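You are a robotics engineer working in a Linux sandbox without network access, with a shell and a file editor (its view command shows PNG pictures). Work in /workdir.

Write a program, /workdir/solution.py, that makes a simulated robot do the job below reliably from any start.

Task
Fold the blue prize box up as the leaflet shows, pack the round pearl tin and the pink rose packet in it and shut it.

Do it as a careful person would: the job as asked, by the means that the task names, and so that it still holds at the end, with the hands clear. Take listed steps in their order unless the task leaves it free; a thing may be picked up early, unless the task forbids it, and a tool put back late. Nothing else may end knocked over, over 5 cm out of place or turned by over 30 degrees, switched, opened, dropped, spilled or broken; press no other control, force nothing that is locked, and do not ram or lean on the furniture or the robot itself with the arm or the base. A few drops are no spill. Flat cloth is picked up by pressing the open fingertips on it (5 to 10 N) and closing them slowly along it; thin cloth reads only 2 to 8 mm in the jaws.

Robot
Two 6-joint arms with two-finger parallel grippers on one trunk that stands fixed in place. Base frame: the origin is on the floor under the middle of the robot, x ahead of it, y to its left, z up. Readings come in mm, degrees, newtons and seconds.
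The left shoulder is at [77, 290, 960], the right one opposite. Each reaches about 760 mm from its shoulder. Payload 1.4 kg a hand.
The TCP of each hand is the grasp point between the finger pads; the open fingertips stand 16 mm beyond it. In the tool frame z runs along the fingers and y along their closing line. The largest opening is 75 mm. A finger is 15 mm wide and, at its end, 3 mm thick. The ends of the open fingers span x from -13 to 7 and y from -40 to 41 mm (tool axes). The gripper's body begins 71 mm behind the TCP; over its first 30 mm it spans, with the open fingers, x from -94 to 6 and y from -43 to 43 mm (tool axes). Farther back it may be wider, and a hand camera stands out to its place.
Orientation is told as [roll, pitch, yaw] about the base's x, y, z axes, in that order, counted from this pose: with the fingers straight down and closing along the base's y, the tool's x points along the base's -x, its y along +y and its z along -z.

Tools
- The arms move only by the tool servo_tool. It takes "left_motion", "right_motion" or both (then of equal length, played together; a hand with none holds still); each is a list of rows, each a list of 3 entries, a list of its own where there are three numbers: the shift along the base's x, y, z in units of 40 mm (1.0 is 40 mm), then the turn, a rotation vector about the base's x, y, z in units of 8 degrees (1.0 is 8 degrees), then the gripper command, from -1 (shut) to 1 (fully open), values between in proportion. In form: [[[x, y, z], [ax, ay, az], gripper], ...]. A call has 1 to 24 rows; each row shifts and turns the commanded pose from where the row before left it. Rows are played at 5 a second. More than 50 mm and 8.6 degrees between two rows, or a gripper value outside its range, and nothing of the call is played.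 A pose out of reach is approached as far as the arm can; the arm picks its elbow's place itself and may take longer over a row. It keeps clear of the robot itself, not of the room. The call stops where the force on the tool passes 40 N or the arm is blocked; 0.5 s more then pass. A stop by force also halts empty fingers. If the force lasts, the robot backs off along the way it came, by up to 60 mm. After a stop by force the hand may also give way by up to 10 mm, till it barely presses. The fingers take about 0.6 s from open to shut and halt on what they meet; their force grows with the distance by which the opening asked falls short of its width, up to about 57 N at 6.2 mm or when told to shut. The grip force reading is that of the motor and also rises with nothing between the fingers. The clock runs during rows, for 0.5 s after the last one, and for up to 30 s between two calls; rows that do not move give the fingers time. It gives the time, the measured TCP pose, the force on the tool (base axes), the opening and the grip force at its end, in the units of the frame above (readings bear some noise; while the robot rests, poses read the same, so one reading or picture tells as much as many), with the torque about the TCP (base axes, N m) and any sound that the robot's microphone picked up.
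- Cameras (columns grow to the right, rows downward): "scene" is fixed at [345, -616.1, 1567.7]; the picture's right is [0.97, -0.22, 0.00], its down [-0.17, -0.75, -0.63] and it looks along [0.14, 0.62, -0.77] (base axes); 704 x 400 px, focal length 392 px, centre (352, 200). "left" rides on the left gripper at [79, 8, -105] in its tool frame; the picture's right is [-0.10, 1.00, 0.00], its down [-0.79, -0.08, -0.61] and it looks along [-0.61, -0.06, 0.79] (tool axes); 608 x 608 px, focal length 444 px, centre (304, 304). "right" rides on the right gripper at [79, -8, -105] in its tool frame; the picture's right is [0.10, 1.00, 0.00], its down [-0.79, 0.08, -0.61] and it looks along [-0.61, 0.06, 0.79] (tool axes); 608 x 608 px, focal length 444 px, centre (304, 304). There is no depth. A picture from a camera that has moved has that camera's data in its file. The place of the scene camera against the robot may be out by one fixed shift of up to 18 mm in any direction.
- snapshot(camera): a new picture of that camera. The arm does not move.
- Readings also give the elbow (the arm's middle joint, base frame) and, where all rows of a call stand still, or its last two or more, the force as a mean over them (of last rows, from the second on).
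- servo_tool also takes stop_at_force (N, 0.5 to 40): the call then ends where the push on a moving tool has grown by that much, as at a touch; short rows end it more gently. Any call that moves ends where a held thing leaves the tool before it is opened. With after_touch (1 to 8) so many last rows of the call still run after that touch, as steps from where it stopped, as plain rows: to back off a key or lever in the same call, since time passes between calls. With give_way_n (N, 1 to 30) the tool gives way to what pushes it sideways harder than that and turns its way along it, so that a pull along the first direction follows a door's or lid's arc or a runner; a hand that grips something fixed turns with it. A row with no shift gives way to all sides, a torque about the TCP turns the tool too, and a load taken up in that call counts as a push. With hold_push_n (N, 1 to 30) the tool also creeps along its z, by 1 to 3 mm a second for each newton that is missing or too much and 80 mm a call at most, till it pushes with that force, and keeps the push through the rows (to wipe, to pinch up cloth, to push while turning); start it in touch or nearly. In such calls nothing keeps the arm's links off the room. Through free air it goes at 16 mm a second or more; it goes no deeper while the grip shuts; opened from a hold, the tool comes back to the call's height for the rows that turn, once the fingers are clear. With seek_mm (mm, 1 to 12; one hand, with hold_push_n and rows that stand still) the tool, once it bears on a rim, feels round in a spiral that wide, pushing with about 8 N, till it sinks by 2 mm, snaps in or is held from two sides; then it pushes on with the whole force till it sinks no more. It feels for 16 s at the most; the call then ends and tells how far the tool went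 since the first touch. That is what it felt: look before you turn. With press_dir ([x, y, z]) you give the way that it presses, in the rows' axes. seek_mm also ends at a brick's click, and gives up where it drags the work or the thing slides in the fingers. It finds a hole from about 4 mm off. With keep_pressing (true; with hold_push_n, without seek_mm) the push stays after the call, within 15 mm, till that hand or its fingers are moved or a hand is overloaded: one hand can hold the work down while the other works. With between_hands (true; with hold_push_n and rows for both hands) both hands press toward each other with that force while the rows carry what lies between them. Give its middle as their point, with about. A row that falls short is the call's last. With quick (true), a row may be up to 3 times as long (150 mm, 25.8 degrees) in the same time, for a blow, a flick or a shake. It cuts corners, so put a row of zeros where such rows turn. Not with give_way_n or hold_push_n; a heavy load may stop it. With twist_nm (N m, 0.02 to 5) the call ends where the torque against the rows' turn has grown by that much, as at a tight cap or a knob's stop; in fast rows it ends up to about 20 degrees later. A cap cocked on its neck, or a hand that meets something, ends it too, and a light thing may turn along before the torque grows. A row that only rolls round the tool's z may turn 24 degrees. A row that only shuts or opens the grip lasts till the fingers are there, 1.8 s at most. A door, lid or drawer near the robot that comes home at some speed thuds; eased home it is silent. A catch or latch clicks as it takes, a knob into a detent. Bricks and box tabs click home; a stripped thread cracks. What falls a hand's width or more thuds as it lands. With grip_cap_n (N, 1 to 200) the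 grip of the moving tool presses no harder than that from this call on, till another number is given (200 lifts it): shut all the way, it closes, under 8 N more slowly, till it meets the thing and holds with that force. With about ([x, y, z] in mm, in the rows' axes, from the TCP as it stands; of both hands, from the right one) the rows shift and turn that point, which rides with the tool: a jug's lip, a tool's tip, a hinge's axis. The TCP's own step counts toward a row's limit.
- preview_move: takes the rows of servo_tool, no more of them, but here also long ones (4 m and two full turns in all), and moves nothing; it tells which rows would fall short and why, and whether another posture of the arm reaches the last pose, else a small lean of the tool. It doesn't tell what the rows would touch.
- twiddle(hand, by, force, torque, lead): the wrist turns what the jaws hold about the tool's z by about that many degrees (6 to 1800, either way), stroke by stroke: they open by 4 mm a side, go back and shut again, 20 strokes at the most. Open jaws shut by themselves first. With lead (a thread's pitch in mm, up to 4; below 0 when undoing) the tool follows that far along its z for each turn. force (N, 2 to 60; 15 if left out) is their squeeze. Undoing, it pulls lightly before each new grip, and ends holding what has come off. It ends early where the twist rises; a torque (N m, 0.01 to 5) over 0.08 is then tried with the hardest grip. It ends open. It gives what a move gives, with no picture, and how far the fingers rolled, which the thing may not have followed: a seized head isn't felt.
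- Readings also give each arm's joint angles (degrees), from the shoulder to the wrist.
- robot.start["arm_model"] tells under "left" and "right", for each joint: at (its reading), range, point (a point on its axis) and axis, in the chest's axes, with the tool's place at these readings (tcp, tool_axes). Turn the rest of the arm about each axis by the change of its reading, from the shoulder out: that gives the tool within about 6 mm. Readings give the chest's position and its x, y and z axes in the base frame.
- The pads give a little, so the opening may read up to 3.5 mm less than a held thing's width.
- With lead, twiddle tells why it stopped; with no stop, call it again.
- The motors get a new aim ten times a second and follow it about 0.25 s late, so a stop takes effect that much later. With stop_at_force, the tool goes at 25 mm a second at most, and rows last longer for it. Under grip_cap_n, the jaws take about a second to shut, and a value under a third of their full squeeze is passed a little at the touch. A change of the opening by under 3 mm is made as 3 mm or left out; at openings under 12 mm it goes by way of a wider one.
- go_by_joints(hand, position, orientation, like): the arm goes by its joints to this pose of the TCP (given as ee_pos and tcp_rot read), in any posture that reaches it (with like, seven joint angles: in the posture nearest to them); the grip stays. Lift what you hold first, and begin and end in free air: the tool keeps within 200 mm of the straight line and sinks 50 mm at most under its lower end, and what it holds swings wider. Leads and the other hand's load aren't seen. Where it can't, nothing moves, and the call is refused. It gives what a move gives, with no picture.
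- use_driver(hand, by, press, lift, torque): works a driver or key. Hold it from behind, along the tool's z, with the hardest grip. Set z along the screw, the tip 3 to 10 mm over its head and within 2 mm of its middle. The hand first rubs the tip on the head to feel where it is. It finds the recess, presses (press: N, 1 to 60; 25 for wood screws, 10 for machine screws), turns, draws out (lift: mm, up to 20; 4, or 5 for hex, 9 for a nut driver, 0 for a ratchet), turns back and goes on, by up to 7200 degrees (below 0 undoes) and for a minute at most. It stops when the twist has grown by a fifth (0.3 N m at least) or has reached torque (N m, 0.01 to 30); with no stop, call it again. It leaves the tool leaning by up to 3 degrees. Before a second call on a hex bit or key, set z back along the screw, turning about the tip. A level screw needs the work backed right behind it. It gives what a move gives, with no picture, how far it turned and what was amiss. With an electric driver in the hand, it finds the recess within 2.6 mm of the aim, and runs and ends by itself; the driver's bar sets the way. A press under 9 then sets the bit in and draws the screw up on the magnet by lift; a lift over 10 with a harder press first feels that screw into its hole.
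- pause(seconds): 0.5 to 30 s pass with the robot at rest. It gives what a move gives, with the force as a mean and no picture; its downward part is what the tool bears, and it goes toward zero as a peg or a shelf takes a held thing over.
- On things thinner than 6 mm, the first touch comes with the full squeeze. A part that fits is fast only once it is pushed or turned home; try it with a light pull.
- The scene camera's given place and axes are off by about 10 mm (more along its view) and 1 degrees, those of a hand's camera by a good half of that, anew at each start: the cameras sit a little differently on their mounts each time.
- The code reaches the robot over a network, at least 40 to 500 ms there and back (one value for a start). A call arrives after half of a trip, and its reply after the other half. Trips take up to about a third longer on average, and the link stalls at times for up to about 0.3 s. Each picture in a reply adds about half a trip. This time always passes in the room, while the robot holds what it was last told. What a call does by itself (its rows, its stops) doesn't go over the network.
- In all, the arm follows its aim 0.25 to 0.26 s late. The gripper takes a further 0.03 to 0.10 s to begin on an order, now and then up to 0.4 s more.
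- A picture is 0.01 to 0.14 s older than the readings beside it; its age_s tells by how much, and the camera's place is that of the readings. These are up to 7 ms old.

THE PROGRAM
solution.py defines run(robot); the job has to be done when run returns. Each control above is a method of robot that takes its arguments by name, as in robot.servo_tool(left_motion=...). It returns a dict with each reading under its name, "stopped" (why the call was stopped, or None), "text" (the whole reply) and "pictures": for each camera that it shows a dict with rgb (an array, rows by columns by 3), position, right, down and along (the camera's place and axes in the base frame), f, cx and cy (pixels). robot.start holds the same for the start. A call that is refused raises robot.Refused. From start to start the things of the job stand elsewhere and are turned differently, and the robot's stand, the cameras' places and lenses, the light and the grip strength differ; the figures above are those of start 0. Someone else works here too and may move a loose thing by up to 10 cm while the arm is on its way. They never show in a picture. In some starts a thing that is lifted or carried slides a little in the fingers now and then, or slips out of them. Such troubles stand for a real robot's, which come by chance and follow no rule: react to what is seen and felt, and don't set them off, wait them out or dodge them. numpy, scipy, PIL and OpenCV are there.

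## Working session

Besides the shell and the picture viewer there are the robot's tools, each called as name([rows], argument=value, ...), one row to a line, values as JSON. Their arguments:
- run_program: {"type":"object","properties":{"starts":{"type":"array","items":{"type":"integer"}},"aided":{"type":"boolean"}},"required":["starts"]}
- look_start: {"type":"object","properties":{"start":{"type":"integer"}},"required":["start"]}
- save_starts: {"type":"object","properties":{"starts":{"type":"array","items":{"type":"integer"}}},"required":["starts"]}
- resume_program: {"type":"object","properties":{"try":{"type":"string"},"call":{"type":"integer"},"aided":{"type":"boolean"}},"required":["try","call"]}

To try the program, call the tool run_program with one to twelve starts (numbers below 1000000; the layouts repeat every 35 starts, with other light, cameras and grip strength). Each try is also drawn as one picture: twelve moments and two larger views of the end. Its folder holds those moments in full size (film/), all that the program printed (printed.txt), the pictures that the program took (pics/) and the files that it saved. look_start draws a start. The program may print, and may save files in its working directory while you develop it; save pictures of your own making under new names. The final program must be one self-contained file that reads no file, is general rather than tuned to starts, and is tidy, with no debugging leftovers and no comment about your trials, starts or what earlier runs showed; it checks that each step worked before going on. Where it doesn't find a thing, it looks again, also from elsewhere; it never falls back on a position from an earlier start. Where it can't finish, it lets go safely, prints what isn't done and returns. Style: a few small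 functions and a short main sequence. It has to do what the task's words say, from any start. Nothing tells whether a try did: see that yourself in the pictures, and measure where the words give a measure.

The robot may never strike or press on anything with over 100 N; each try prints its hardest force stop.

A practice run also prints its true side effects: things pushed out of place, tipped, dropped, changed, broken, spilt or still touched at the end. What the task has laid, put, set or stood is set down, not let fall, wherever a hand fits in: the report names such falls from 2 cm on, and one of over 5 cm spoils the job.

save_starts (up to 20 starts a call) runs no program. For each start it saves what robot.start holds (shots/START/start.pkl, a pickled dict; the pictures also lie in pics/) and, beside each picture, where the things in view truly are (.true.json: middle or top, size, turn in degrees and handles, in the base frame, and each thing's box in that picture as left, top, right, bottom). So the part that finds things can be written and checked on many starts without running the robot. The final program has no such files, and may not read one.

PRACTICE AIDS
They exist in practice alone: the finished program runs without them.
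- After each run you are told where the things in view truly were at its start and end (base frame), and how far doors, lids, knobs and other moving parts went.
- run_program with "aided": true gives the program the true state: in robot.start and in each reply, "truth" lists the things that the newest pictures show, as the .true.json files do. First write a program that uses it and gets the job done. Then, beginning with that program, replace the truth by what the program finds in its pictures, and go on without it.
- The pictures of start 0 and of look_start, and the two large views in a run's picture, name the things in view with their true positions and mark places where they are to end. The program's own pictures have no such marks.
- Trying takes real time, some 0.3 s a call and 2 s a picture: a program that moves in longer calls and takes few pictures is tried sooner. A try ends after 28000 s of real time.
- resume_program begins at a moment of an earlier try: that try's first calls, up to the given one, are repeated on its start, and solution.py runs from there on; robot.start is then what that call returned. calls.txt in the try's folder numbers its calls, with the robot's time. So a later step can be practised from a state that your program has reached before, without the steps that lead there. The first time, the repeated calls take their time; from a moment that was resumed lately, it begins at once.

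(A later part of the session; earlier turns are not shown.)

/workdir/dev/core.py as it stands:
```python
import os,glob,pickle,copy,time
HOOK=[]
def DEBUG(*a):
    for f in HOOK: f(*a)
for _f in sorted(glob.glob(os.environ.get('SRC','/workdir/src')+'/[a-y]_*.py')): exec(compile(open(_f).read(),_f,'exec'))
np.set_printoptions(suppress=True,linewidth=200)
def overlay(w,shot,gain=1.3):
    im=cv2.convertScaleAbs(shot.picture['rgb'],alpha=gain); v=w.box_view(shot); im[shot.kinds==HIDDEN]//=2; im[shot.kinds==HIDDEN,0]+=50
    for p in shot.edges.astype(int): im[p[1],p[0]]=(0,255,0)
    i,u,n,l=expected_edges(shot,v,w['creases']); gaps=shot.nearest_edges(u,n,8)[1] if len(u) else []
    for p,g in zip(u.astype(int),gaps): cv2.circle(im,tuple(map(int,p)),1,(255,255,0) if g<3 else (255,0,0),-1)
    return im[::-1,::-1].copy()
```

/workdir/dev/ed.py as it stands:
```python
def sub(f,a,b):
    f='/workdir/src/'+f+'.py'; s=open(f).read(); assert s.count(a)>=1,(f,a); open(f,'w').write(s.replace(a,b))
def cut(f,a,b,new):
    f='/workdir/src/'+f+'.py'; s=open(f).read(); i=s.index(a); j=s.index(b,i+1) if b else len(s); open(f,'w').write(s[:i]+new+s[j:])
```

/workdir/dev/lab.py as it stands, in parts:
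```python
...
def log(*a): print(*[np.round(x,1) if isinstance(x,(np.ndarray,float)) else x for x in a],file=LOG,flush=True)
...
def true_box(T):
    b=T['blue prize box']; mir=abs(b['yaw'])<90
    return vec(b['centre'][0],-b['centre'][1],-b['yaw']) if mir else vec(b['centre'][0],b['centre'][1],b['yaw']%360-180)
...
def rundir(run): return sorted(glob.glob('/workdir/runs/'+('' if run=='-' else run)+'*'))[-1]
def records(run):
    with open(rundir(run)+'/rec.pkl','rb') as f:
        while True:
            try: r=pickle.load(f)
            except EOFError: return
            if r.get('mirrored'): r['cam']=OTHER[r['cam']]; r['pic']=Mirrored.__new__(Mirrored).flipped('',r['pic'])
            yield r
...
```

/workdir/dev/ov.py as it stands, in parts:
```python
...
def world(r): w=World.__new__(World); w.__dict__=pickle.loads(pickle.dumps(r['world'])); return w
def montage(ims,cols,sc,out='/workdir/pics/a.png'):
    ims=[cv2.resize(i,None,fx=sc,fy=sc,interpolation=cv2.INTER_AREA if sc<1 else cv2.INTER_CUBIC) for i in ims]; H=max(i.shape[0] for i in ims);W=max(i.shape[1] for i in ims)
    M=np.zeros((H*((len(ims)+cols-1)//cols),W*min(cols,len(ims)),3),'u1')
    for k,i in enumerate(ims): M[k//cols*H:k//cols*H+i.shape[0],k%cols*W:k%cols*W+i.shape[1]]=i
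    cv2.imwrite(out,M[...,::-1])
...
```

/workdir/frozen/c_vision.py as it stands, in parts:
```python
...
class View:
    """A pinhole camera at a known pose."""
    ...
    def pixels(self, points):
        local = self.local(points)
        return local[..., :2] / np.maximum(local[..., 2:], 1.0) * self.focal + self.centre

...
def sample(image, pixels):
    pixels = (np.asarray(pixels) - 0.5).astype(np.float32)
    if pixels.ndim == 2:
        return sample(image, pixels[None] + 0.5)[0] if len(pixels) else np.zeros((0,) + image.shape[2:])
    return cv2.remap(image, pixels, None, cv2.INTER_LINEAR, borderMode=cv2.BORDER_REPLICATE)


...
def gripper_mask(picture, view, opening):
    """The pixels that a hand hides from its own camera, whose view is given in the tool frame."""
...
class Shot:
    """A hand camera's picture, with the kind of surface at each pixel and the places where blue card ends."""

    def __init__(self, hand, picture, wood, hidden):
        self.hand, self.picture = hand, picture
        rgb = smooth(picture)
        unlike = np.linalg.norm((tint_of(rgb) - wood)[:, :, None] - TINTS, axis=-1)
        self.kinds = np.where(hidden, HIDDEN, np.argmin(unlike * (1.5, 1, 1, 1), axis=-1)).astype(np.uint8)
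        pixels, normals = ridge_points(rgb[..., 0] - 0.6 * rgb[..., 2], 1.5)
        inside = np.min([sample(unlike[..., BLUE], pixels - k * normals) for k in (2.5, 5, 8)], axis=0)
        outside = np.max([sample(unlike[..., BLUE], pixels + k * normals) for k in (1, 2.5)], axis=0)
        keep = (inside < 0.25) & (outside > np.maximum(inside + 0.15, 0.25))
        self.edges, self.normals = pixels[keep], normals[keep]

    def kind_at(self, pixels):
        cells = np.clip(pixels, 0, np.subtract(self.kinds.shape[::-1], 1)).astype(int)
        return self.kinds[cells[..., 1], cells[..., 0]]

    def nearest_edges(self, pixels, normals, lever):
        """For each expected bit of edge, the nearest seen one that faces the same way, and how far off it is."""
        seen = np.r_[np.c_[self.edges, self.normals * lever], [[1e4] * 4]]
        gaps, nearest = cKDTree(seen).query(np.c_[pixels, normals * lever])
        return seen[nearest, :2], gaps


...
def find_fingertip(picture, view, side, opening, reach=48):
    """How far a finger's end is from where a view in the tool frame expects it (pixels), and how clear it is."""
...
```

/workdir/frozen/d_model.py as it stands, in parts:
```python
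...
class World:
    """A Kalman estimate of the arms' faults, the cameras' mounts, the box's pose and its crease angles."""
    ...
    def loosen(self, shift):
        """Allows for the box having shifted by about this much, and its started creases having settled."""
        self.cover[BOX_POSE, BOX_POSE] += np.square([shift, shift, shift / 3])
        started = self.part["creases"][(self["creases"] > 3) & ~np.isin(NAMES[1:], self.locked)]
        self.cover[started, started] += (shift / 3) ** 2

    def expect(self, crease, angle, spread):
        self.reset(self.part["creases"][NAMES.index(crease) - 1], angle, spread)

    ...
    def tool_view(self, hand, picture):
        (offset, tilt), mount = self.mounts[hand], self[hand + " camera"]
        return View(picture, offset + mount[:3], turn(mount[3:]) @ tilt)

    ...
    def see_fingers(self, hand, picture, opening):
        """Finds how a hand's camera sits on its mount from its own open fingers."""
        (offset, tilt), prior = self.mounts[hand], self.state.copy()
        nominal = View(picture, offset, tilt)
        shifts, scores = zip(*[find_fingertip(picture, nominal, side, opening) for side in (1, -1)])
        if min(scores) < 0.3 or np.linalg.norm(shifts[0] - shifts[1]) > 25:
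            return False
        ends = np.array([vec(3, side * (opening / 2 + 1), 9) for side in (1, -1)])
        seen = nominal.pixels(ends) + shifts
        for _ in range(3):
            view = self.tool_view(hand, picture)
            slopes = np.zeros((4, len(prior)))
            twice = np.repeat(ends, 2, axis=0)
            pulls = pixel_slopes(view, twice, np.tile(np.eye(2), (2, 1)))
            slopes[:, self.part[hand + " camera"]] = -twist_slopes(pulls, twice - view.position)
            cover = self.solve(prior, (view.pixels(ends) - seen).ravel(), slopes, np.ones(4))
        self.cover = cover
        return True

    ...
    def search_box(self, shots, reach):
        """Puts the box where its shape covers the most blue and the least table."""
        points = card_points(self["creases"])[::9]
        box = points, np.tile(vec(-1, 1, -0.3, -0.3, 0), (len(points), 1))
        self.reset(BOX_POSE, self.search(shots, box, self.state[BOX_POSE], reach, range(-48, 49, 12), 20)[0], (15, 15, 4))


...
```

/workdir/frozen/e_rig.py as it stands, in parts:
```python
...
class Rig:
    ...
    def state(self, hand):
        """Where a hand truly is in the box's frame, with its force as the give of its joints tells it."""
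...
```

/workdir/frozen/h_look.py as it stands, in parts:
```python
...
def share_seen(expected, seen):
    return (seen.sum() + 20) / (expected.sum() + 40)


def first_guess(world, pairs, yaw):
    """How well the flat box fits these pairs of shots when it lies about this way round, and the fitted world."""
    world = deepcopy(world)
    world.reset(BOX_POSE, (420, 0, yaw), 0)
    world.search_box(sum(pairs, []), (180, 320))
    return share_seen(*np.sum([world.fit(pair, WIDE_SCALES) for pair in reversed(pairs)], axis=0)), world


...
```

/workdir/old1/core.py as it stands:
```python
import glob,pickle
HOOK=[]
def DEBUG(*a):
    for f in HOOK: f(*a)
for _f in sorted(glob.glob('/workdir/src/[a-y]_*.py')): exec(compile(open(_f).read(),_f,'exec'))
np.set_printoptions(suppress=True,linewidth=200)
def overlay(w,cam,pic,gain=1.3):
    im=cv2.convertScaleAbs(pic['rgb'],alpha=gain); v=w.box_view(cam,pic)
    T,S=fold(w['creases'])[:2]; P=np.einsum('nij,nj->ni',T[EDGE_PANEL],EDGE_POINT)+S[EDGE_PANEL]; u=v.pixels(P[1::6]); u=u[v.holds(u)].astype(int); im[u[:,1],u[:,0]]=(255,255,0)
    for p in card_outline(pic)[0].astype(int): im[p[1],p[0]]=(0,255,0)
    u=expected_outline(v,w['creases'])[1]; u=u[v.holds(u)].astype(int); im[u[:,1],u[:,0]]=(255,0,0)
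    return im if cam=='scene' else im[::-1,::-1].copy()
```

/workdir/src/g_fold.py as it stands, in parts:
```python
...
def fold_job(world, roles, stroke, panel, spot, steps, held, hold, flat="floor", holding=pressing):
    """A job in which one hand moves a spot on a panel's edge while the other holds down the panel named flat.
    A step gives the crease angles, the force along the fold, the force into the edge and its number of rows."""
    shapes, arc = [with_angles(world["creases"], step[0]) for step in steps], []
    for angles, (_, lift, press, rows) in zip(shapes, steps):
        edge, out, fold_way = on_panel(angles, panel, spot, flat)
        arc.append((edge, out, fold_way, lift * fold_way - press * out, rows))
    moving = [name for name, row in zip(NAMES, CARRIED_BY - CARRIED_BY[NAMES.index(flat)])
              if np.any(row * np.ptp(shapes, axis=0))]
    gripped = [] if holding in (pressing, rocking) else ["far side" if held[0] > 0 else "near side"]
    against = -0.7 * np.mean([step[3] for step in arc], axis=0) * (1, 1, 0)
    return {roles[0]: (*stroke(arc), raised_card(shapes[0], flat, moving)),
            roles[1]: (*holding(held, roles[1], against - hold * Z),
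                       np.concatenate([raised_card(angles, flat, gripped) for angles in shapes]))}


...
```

View /workdir/pics/a.png

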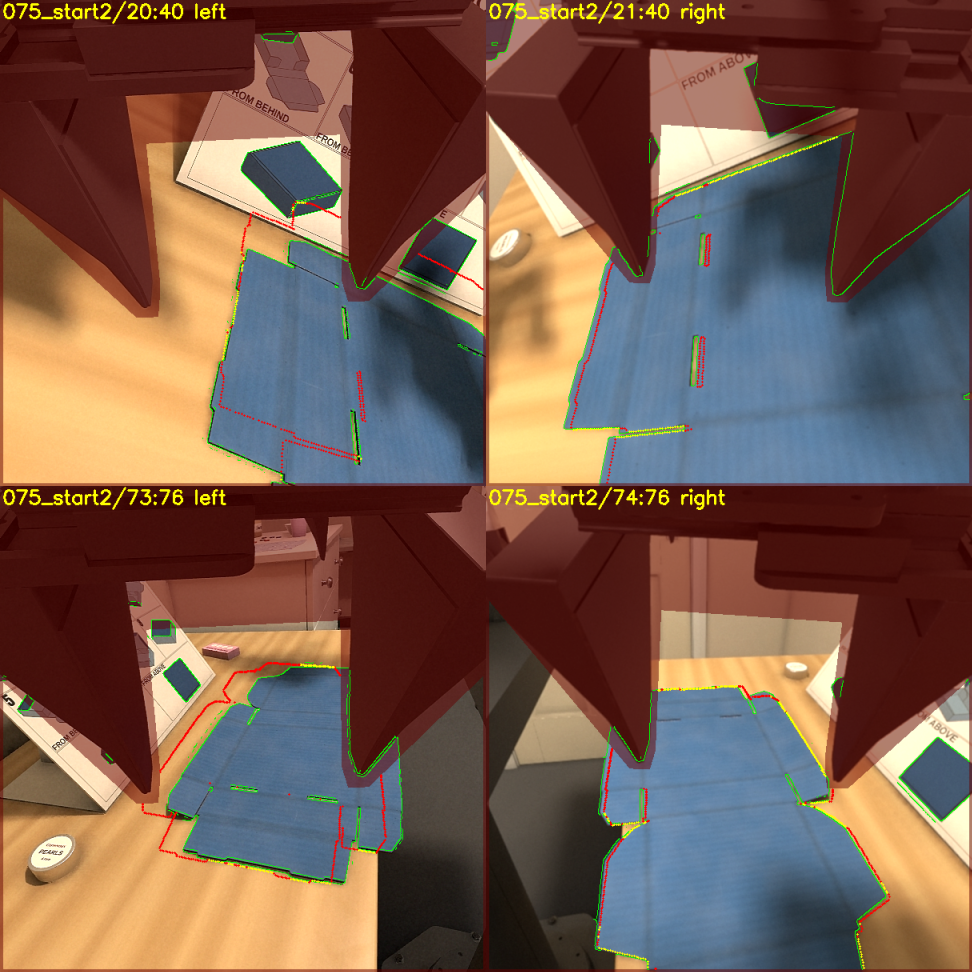

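```bash
cd /workdir/dev; cat > t7.py <<'EOF'
# survey fit on recorded pictures
from lab import *
import sys,lab,core,itertools
lab.LOG=sys.stdout; HOOK.clear()
def survey_of(run):
    n0=[int(l.split()[1]) for l in open(rundir(run)+'/log.txt') if l.startswith('look')][0]
    R=list(itertools.takewhile(lambda r:r['n']<=n0,records(run))); m=R[-1]['mirrored']; R=[r for r in R if r['mirrored']==m]; q=R[-1]['rig']
    w=World(); w.mounts=q['world'].mounts; S=[]
    for r in R[:6]:
        h=r['cam']; ok=w.see_fingers(h,r['pic'],75); S.append(core.Shot(h,r['pic'],q['wood'][h],gripper_mask(r['pic'],w.tool_view(h,r['pic']),75)))
        if not ok: print('nofingers',end=' ')
    return w,[S[0:2],S[2:4],S[4:6]],true_box(R[-1]['truth'])
if __name__=='__main__':
  for run in sys.argv[1:]:
    w,pairs,T=survey_of(run); t=time.time(); a,b=[first_guess(w,pairs,y) for y in (0,180)]
    print(run,'%.2f %.2f'%(a[0],b[0]),(a[1].state[BOX_POSE]-T).round(),a[1]['left'][:6].round(1),a[1]['right'][:6].round(1),'%.0fs'%(time.time()-t),flush=True)
EOF
python t7.py 075_start2 075_start8 075_start7 070_start11; python - <<'EOF'
from ed import *
sub('c_vision','''        keep = (inside < 0.25) & (outside > np.maximum(inside + 0.15, 0.25))
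''','''        _, patches, sizes, _ = cv2.connectedComponentsWithStats(np.uint8(self.kinds == BLUE))
        specks = sizes[:, cv2.CC_STAT_AREA] < 0.12 * np.max(sizes[1:, cv2.CC_STAT_AREA], initial=0)
        drawn = sample(np.float32(specks[patches] | hidden), pixels - 3 * normals) > 0.5
        keep = (inside < 0.25) & (outside > np.maximum(inside + 0.15, 0.25)) & ~drawn
''')
sub('c_vision','''with the kind of surface at each pixel and the places where blue card ends."""''','''with the kind of surface at each pixel and the places where blue card ends.
    Small blue patches are taken for the leaflet's drawings."""''')
EOF
echo; python t7.py 075_start{0,1,2,4,6,7} & python t7.py 075_start{8,9} 070_start{5,11,15,22}; wait
```

```text
075_start2 0.76 0.33 [-3. -3. -0.] [ 0.5  0.4  0.5 -0.6 -1.8  1.1] [-0.2  0.4 -0.4  2.   1.3  1.4] 2s
075_start8 0.99 0.46 [ 0. -3. -1.] [ 0.1 -0.4  0.3 -1.1 -0.  -0.5] [-1.7  0.2 -0.5  1.  -1.8  5.1] 2s
075_start7 0.99 0.39 [6. 2. 1.] [-0.9 -0.4 -0.2 -0.9 -1.8 -1.9] [ 0.2 -0.6 -0.2 -1.7 -0.3  0.4] 2s
070_start11 0.99 0.46 [5. 7. 1.] [-0.9  0.  -0.1  1.1 -0.8 -2.2] [ 0.8 -0.3 -0.  -1.6  1.   2.8] 2s

075_start8 0.99 0.46 [ 0. -3. -1.] [ 0.1 -0.4  0.3 -1.1 -0.  -0.5] [-1.7  0.2 -0.5  1.  -1.8  5.1] 5s
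075_start0 0.99 0.42 [1. 4. 1.] [-0.6  0.2  0.   0.8 -0.2  0.3] [ 1.  -0.7  0.1 -1.4  0.9 -2.2] 6s
075_start9 0.98 0.42 [5. 1. 1.] [-0.9 -0.2 -0.1 -0.3 -1.5  0.7] [ 0.3 -0.5  0.  -1.7  0.8  2.4] 5s
075_start1 0.99 0.41 [ 1. -2. -0.] [ 0.4 -0.3  0.1 -1.   0.1  0.2] [-0.6 -0.1  0.   0.6 -0.9 -2.7] 5s
075_start2 0.99 0.31 [  4. -12.  -1.] [ 1.  -0.7  0.1 -4.3 -0.5  3.7] [-1.4  0.7 -0.7  1.9  1.3  1.6] 5s
nofingers 070_start5 0.99 0.38 [ 4. -8. -2.] [ 0.8 -0.8  0.1 -3.5 -1.4  1. ] [-1.4  0.4 -0.2  1.5  1.2  3. ] 5s
nofingers nofingers nofingers 075_start4 0.99 0.41 [-8. -1. -1.] [ 0.6  0.   0.6 -0.   0.3  1.6] [-0.7  0.3 -0.   2.6 -0.7  0.7] 4s
070_start11 0.99 0.45 [5. 7. 1.] [-0.9  0.  -0.   1.1 -0.8 -2.2] [ 0.8 -0.3 -0.  -1.6  1.   2.8] 4s
075_start6 0.99 0.40 [-3.  4.  1.] [-0.  -0.3  0.1  1.4  1.4 -1.6] [-0.5  0.   0.1 -0.1 -0.7  4.9] 5s
070_start15 0.99 0.45 [-6.  4.  1.] [-1.5  0.2 -0.   2.7 -1.3  3.6] [-0.8 -0.2  0.4  0.4 -3.2  0. ] 5s
070_start22 0.99 0.40 [-9.  4.  1.] [-0.9  0.5 -0.1  3.5  0.1  4.4] [ 1.  -0.4 -0.   0.9  0.9 -2.7] 6s
075_start7 0.99 0.38 [6. 2. 1.] [-0.9 -0.4 -0.2 -0.9 -1.8 -1.9] [ 0.2 -0.6 -0.2 -1.7 -0.3  0.4] 6s
```

```bash
cd /workdir/dev; python - <<'EOF'
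from lab import *
import itertools
from ov import montage
ims=[]
for run in ('075_start4','070_start5'):
    R=list(itertools.islice(records(run),8)); q=R[-1]['rig']
    for r in R[:6]:
        h=r['cam']; v=View(r['pic'],*q['world'].mounts[h]); F=[find_fingertip(r['pic'],v,s,75) for s in (1,-1)]
        print(run,r['n'],h,[(f[0].tolist(),round(float(f[1]),2)) for f in F])
        if min(f[1] for f in F)<0.3 or np.linalg.norm(F[0][0]-F[1][0])>25:
            im=r['pic']['rgb'].copy()
            for s,f in zip((1,-1),F):
                c=vec((6, 6.6, -4), (6, 2.4, 15), (6, 1.6, 16), (6, 0, 16), (-3, 0, 16), (-23, 0, -4)); c=v.pixels((c+Y*37.5)*(1,s,1))+f[0]; cv2.polylines(im,[c.astype(np.int32)],False,(0,255,0))
            ims.append(im[::-1,::-1][200:480])
montage(ims,2,0.9)
EOF
```

```text
075_start4 2 left [([26.5, -7.0], 0.44), ([-1.5, -2.5], 0.68)]
075_start4 3 right [([4.5, 1.5], 0.68), ([0.0, 2.5], 0.59)]
075_start4 5 left [([26.5, -6.5], 0.58), ([-1.5, -2.5], 0.38)]
075_start4 6 right [([4.5, 2.0], 0.86), ([0.0, 3.0], 0.69)]
075_start4 8 left [([27.0, -6.0], 0.62), ([-1.5, -2.0], 0.58)]
075_start4 9 right [([4.5, 1.5], 0.62), ([-0.5, 3.5], 0.77)]
070_start5 2 left [([24.5, -12.0], 0.51), ([14.0, -6.0], 0.76)]
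070_start5 3 right [([-12.0, -25.5], 0.68), ([-33.5, -36.0], 0.49)]
070_start5 5 left [([24.5, -11.5], 0.63), ([13.5, -5.5], 0.87)]
070_start5 6 right [([-11.5, -24.5], 0.75), ([-34.0, -35.5], 0.51)]
070_start5 8 left [([24.5, -11.0], 0.69), ([14.0, -5.5], 0.58)]
070_start5 9 right [([-12.0, -25.0], 0.55), ([-34.0, -35.5], 0.6)]
```

```bash
cd /workdir/dev; python - <<'EOF'
from ed import *
sub('d_model','shifts[1]) > 25','shifts[1]) > 45')
EOF
cat >> lab.py <<'EOF'
_look=core.look
def look(rig,changes=(),pose=PARKED):
    rig._changes=dict(changes); return _look(rig,changes,pose)
core.look=look
def shots_at(run,n,C={}):
    by=C.get(run) or C.setdefault(run,{r['n']:r for r in records(run)}); q=by[n]['rig']; w=q['world']
    return [Shot(r['cam'],r['pic'],q['wood'][r['cam']],gripper_mask(r['pic'],w.tool_view(r['cam'],r['pic']),r['reading'][r['cam']+'_opening'])) for r in (by[m] for m in (n-1,n) if m in by)],by[n]
def rig_at(run,n):
    r=shots_at(run,n)[1]; g=Rig.__new__(Rig); g.__dict__.update(copy.deepcopy(r['rig'])); g.reading=r['reading']; g.objection=lambda *a:''; return g
EOF
grep -h '^look' ../runs/075_start{4,6,9}/log.txt | awk '$3<0.85{printf "%s:%s ",$2,$3}'; echo; python - <<'EOF'
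from lab import *
def hyp(world,shots,changes,T):
    for moved, done in product((False, True), (1, 0, 0.65, 0.3) if changes else [1]):
        guess = deepcopy(world); guess.loosen(6)
        for crease, angle in changes.items():
            way = angle - world.angle(crease); guess.expect(crease, angle - (1 - done) * way, 4 + 0.1 * abs(way))
        if moved: guess.search_box(shots, (140, 140))
        lengths = np.array(guess.fit(shots)); changed = [NAMES.index(crease) for crease in changes or NAMES]
        print('  ',int(moved),done,'%.2f %.2f'%(share_seen(*lengths),share_seen(*lengths[:, changed])),(guess.state[BOX_POSE]-T).round(),[round(guess.angle(c)) for c in changes][:3])
for run,n,ch in (('075_start0',251,TRAY),('075_start6',216,TRAY),('075_start4',227,TRAY),('075_start7',259,{'near wing':93}),('075_start4',135,{'near side':81})):
    S,r=shots_at(run,n); print(run,n); hyp(r['rig']['world'],S,ch,true_box(r['truth']))
EOF
```

```text
135:0.77 227:0.71 246:0.70 254:0.68 260:0.68 266:0.70 272:0.69 278:0.68 284:0.69 216:0.70 224:0.70 230:0.75 236:0.72 242:0.78 248:0.74 254:0.70 290:0.82 309:0.76 331:0.72 353:0.79 
075_start0 251
   0 1 0.90 0.84 [-3.  7.  2.] [85, 71, 101]
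   0 0 0.83 0.71 [-2.  7.  2.] [52, 45, 66]
   0 0.65 0.89 0.82 [-3.  8.  2.] [86, 66, 83]
   0 0.3 0.83 0.71 [-2.  7.  2.] [52, 44, 66]
   1 1 0.90 0.84 [-3.  7.  2.] [85, 71, 101]
   1 0 0.83 0.71 [-2.  7.  2.] [52, 45, 66]
   1 0.65 0.89 0.82 [-3.  8.  2.] [86, 66, 83]
   1 0.3 0.83 0.71 [-2.  7.  2.] [52, 44, 66]
075_start6 216
   0 1 0.75 0.65 [-9.  5.  1.] [79, 74, 101]
   0 0 0.74 0.65 [-9.  5.  1.] [51, 40, 61]
   0 0.65 0.74 0.64 [-9.  5.  1.] [80, 69, 84]
   0 0.3 0.75 0.65 [-9.  5.  1.] [52, 42, 65]
   1 1 0.75 0.65 [-9.  5.  1.] [79, 74, 101]
   1 0 0.75 0.65 [-9.  4.  1.] [52, 43, 64]
   1 0.65 0.74 0.64 [-9.  5.  1.] [80, 69, 83]
   1 0.3 0.74 0.64 [-9.  5.  1.] [81, 66, 72]
075_start4 227
   0 1 0.71 0.58 [-11.  -4.  -1.] [66, 79, 106]
   0 0 0.67 0.41 [-11.  -4.  -1.] [4, 0, -1]
   0 0.65 0.76 0.66 [-11.  -4.  -1.] [52, 44, 60]
   0 0.3 0.47 0.25 [-11.  -4.  -1.] [42, -1, 1]
   1 1 0.71 0.58 [-11.  -5.  -1.] [66, 79, 105]
   1 0 0.67 0.42 [-11.  -4.  -1.] [4, 0, -1]
   1 0.65 0.76 0.65 [-11.  -4.  -1.] [52, 44, 60]
   1 0.3 0.55 0.29 [-11.  -4.  -1.] [42, 25, 30]
075_start7 259
   0 1 0.85 0.49 [5. 3. 1.] [99]
   0 0 0.87 0.09 [5. 3. 1.] [0]
   0 0.65 0.85 0.28 [5. 3. 1.] [93]
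   0 0.3 0.86 0.08 [5. 3. 1.] [28]
   1 1 0.85 0.49 [5. 3. 1.] [99]
   1 0 0.87 0.09 [5. 3. 1.] [0]
   1 0.65 0.87 0.31 [5. 3. 1.] [90]
   1 0.3 0.86 0.08 [5. 3. 1.] [28]
075_start4 135
   0 1 0.99 0.56 [-11.  -4.  -1.] [82]
   0 0 0.80 0.12 [-11.  -4.  -1.] [11]
   0 0.65 0.97 0.44 [-11.  -4.  -1.] [79]
   0 0.3 0.81 0.15 [-11.  -4.  -1.] [33]
   1 1 0.99 0.56 [-11.  -4.  -1.] [82]
   1 0 0.80 0.12 [-11.  -4.  -1.] [11]
   1 0.65 0.97 0.44 [-11.  -4.  -1.] [79]
   1 0.3 0.81 0.15 [-11.  -4.  -1.] [33]
```

```bash
cd /workdir; ls; wc -l src/*.py; cat src/a_base.py src/b_box.py
```

```text
dev
frozen
log.txt
old1
pics
runs
shots
solution.py
src
start0
  128 src/a_base.py
  126 src/b_box.py
  170 src/c_vision.py
  181 src/d_model.py
  163 src/e_rig.py
  214 src/f_plan.py
  181 src/g_fold.py
  142 src/h_look.py
  164 src/i_jobs.py
  118 src/j_pack.py
  138 src/k_main.py
 1725 total
"""Fold the blue prize box, pack the pearl tin and the rose packet in it and shut it.

Lengths are in mm and angles in degrees. In the box's frame the origin is under the middle of its floor,
x points away from the robot, y towards the front wall and z up.
"""
import re
from contextlib import suppress
from copy import deepcopy
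from functools import partial
from itertools import product

import cv2
import numpy as np
from scipy.spatial import cKDTree
from scipy.spatial.distance import cdist
from scipy.spatial.transform import Rotation

HANDS = {"left": 1, "right": -1}
OTHER = {"left": "right", "right": "left"}
X, Y, Z = np.eye(3)
TABLE = 750.0       # height of its top


class Failed(Exception):
    """A step of the job could not be done."""


# ---------------------------------------------------------------- geometry

def vec(*values):
    return np.array(values, float)


def unit(v):
    return v / np.maximum(np.linalg.norm(v, axis=-1, keepdims=True), 1e-9)


def grid(*ranges):
    return np.stack(np.meshgrid(*ranges, indexing="ij"), axis=-1).reshape(-1, len(ranges)).astype(float)


def turn(rotation_vector):
    return cv2.Rodrigues(np.radians(rotation_vector))[0]


def turn_vector(matrix):
    return Rotation.from_matrix(matrix).as_rotvec(degrees=True)


def tool_axes(roll, pitch, yaw):
    return Rotation.from_euler("xyz", [roll, pitch, yaw], degrees=True).as_matrix() @ np.diag([-1.0, 1, -1])


# ---------------------------------------------------------------- arms

TIP = vec(1.5, 0, 16)           # middle of the shut fingers' end, in the tool frame
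UPPER_ARM, FOREARM, WRIST, TOOL = vec(0, 0, 264), vec(-60, 0, 245), vec(0, 0, 74), vec(44, 0, 166.5)
JOINT_MIN, JOINT_MAX = vec(-148, -88, 32, -88, 2, -118), vec(173, 118, 175, 88, 178, 118)

STIFFNESS = np.radians(vec(80, 80, 80, 10, 10, 10))     # N m a degree
STICKING = vec(0.2, 0.4, 0.45, 0.3, 0.3, 0.3)           # how far each joint trails its command
FLEX = 0.07                                             # give that the joints' readings miss, as a share


def arm_root(hand):
    return vec(60, 300 * HANDS[hand], 960)


def joint_angles(hand, position, axes):
    """The joint angles for a TCP pose, and how much farther the arm could stretch."""
    side = HANDS[hand]
    wrist = position - axes @ TOOL - arm_root(hand)
    out = unit(wrist * (1, 1, 0))
    across = np.cross(Z, out)
    link = unit(axes[:, 2] - (axes[:, 2] @ across) * across)
    end = wrist - WRIST[2] * link - 20 * out
    upper, fore, span = UPPER_ARM[2], np.linalg.norm(FOREARM), np.linalg.norm(end)
    bend = np.arccos(np.clip((span ** 2 - upper ** 2 - fore ** 2) / (2 * upper * fore), -1, 1))
    shoulder = np.arctan2(end @ out, end[2]) - np.arctan2(fore * np.sin(bend), upper + fore * np.cos(bend))
    elbow = bend + np.arctan2(-FOREARM[0], FOREARM[2])
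    pitch = np.arctan2(link @ out, link[2]) % (2 * np.pi) - shoulder - elbow
    neutral = np.cross(across, link)
    roll = np.arctan2(np.cross(axes[:, 0], neutral) @ axes[:, 2], neutral @ axes[:, 0])
    angles = (-side * np.arctan2(out[1], out[0]), shoulder, elbow, pitch,
              np.pi / 2 + side * np.arcsin(axes[:, 2] @ across), side * roll)
    return np.degrees(angles), upper + fore - span


def joint_lines(hand, angles):
    """Direction of, and a point on, each joint's axis, and the TCP's pose."""
    side = HANDS[hand]
    links = (0 * X, 20 * X, UPPER_ARM, FOREARM, WRIST, 0 * X)
    hinges = (-side * Z, Y, Y, Y, -side * X, -side * Z)
    point, frame, directions, points = arm_root(hand), np.eye(3), [], []
    for link, hinge, angle in zip(links, hinges, angles - vec(0, 0, 0, 0, 90, 0)):
        point = point + frame @ link
        directions.append(frame @ hinge)
        points.append(point)
        frame = frame @ turn(hinge * angle)
    return np.array(directions), np.array(points), (point + frame @ TOOL, frame)


def give_per_newton(hand, angles):
    """How far each joint's command must lead it for the fingertips to push along x, y or z."""
    directions, points, (position, axes) = joint_lines(hand, angles)
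    return np.cross(directions, position + axes @ TIP - points) / 1000 / STIFFNESS[:, None] * (1 + FLEX)


def reach_margin(hand, position, axes):
    angles, stretch = joint_angles(hand, position, axes)
    return min(stretch - 3, np.min(angles - JOINT_MIN), np.min(JOINT_MAX - angles))


# Spread of an arm's faults: joint offsets, sag under weight (3 joints), play in the wrist (2), shift of its root.
ARM_SPREAD = np.r_[1, 1, 1, 2, 1.3, 2, [0.15] * 3, [0.3] * 2, [1.0] * 3]


def fault_effects(hand, position, axes):
    """Shift and turn of the TCP (6 rows) for a unit of each of the arm's faults."""
    directions, points, _ = joint_lines(hand, joint_angles(hand, position, axes)[0])
    masses = ((1, 1.4, (points[1] + points[2]) / 2), (2, 1.0, (points[2] + points[3]) / 2),
              (3, 0.45, 0.3 * points[3] + 0.7 * points[4]), (4, 1.1, points[4] + axes @ vec(5, 0, 65)))
    load = np.array([sum(9.81e-3 * mass * np.cross(Z, centre - points[j]) @ directions[j]
                         for last, mass, centre in masses if last >= j) for j in range(6)])
    joints = np.c_[np.radians(np.cross(directions, position - points)), directions].T
    return np.c_[joints, joints[:, 1:4] * load[1:4], joints[:, 3:5] * np.tanh(load[3:5] / 0.1), np.eye(6)[:, :3]]


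# ---------------------------------------------------------------- the box

CARD = 2.6                      # thickness
HALF_X, HALF_Y, WALL = 91.5, 81.5, 48.0


def both_halves(*points):
    return list(points) + [(-x, y) for x, y in reversed(points)]


def cutting_pattern():
    """For each panel: its parent, the way it points from its crease, the crease's distance and its outline."""
    panels = {
        "floor": (None, X, 0, both_halves((91.5, -81.5), (91.5, 81.5))),
        "front": ("floor", Y, 81.5, both_halves((91.5, 81.5), (91.5, 130.3))),
        "rim": ("front", Y, 129.5, both_halves((89, 129.5), (88.6, 136.5))),
        "inner": ("rim", Y, 136.5, both_halves((88.6, 136.5), (85.8, 182.4), (68.3, 182.4), (65.6, 185.4),
                                               (35.2, 185.4), (32.7, 182.4))),
        "back": ("floor", -Y, 81.6, both_halves((91.5, -130.4), (91.5, -81.5))),
        "lid": ("back", -Y, 129.7, both_halves((87.8, -283.2), (87.8, -129.7))),
        "flap": ("lid", -Y, 282.7, both_halves((70.4, -322.7), (82.2, -282.7)))}
    halves = {
        "side": ("floor", X, 91.5, [(91.5, -79), (139.4, -79), (139.4, 79), (91.5, 79)]),
        "front ear": ("side", Y, 78.1, [(94.8, 78), (137.5, 78), (137.5, 118.1), (127.5, 138.1), (94.8, 138.1)]),
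        "back ear": ("side", -Y, 78.1, [(94.8, -78), (94.8, -133.7), (127.5, -133.7), (137.5, -113.8), (137.5, -78)]),
        "wing": ("lid", X, 87.0, [(87, -276.4), (126.9, -260.6), (126.9, -179.9), (115.9, -158.7), (102.8, -142.4),
                                  (87, -134.7)])}
    for where, flip in (("far ", 1), ("near ", -1)):
        for name, (parent, way, crease, outline) in halves.items():
            panels[where + name] = (where + parent if parent == "side" else parent, way * (flip, 1, 1), crease,
                                    [(flip * x, y) for x, y in outline][::flip])
    return panels


PANELS = cutting_pattern()
NAMES = list(PANELS)
SLOTS = [[(x, 72.6), (x, 77.3), (x + 36.7, 77.3), (x + 36.7, 72.6)] for x in (32.0, -68.7)]


def carried_by():
    """Which creases (columns) move which panels (rows)."""
    table = np.eye(len(NAMES))
    for k, name in enumerate(NAMES[1:], 1):
        table[k] += table[NAMES.index(PANELS[name][0])]
    return table[:, 1:]


def pattern_map():
    """The flat card as a picture of panel numbers, a pixel a millimetre; -1 beside it."""
    picture = np.full((2 * PATTERN_REACH, 2 * PATTERN_REACH), -1, np.int32)
    for k, outline in [(k, PANELS[name][3]) for k, name in enumerate(NAMES)] + [(-1, slot) for slot in SLOTS]:
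        cv2.fillPoly(picture, [np.round(np.add(outline, PATTERN_REACH)).astype(np.int32)], k)
    return picture


def panel_at(spots):
    cells = np.clip(np.round(spots[..., :2]) + PATTERN_REACH, 0, 2 * PATTERN_REACH - 1).astype(int)
    return PATTERN[cells[..., 1], cells[..., 0]]


def edge_samples():
    """Points on the upper and lower edges of all panels: panel, place and the step to the next one."""
    rows = []
    for k, outline in [(k, PANELS[name][3]) for k, name in enumerate(NAMES)] + [(0, slot) for slot in SLOTS]:
        for a, b in zip(np.array(outline), np.roll(outline, -1, axis=0)):
            count = int(np.ceil(np.linalg.norm(b - a) / 2))
            rows += [(k, *(a + (b - a) * (i + 0.5) / count), z, *(b - a) / count, 0)
                     for i in range(count) for z in (0.1, CARD - 0.1)]
    rows = np.array(rows)
    return rows[:, 0].astype(int), rows[:, 1:4], rows[:, 4:]


def face_samples():
    """Points spread over the faces and edges of all panels: panel and place."""
    spots = grid(np.arange(-144, 145, 12), np.arange(-318, 186, 12), [CARD])
    panels = panel_at(spots)
    return np.r_[panels[panels >= 0], EDGE_PANEL[::13]], np.r_[spots[panels >= 0], EDGE_POINT[::13]]


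CARRIED_BY = carried_by()
PATTERN_REACH = 330
PATTERN = pattern_map()
EDGE_PANEL, EDGE_POINT, EDGE_STEP = edge_samples()
EDGE_IS_CUT = panel_at(EDGE_POINT + 1.5 * unit(np.cross(EDGE_STEP, Z))) < 0
FACE_PANEL, FACE_POINT = face_samples()


def fold(angles):
    """For these crease angles: each panel's turn and shift, and each crease's direction and place."""
    turns, shifts, directions, points = [np.eye(3)], [np.zeros(3)], [], []
    for name, angle in zip(NAMES[1:], angles):
        parent, way, crease, _ = PANELS[name]
        k, axis, point = NAMES.index(parent), np.cross(way, Z), way * crease + Z * CARD / 2
        directions.append(turns[k] @ axis)
        points.append(turns[k] @ point + shifts[k])
        turns.append(turns[k] @ turn(axis * angle))
        shifts.append(points[-1] - turns[-1] @ point)
    return [np.array(part) for part in (turns, shifts, directions, points)]


def card_points(angles, flat="floor"):
    """Points all over the folded card, while the panel named flat lies on the table."""
    turns, shifts = fold(angles)[:2]
    base = NAMES.index(flat)
    return (np.einsum("nij,nj->ni", turns[FACE_PANEL], FACE_POINT) + shifts[FACE_PANEL] - shifts[base]) @ turns[base]


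def raised_card(angles, flat="floor", without=()):
    """Points on the parts of the card that stand off the table."""
    points = card_points(angles, flat)
    return points[(points[:, 2] > 12) & ~np.isin(FACE_PANEL, [NAMES.index(name) for name in without])]


def with_angles(angles, changes):
    return np.array([changes.get(name, angle) for name, angle in zip(NAMES[1:], angles)])


def on_panel(angles, name, spot, flat="floor"):
    """Where a spot on a panel's outside is, which way the panel points and which way it folds,
    while the panel named flat lies on the table."""
    turns, shifts = fold(angles)[:2]
    k, base = NAMES.index(name), NAMES.index(flat)
    place = turns[k] @ vec(*spot, 0) + shifts[k] - shifts[base]
    return np.array([place, turns[k] @ PANELS[name][1], turns[k][:, 2]]) @ turns[base]
```

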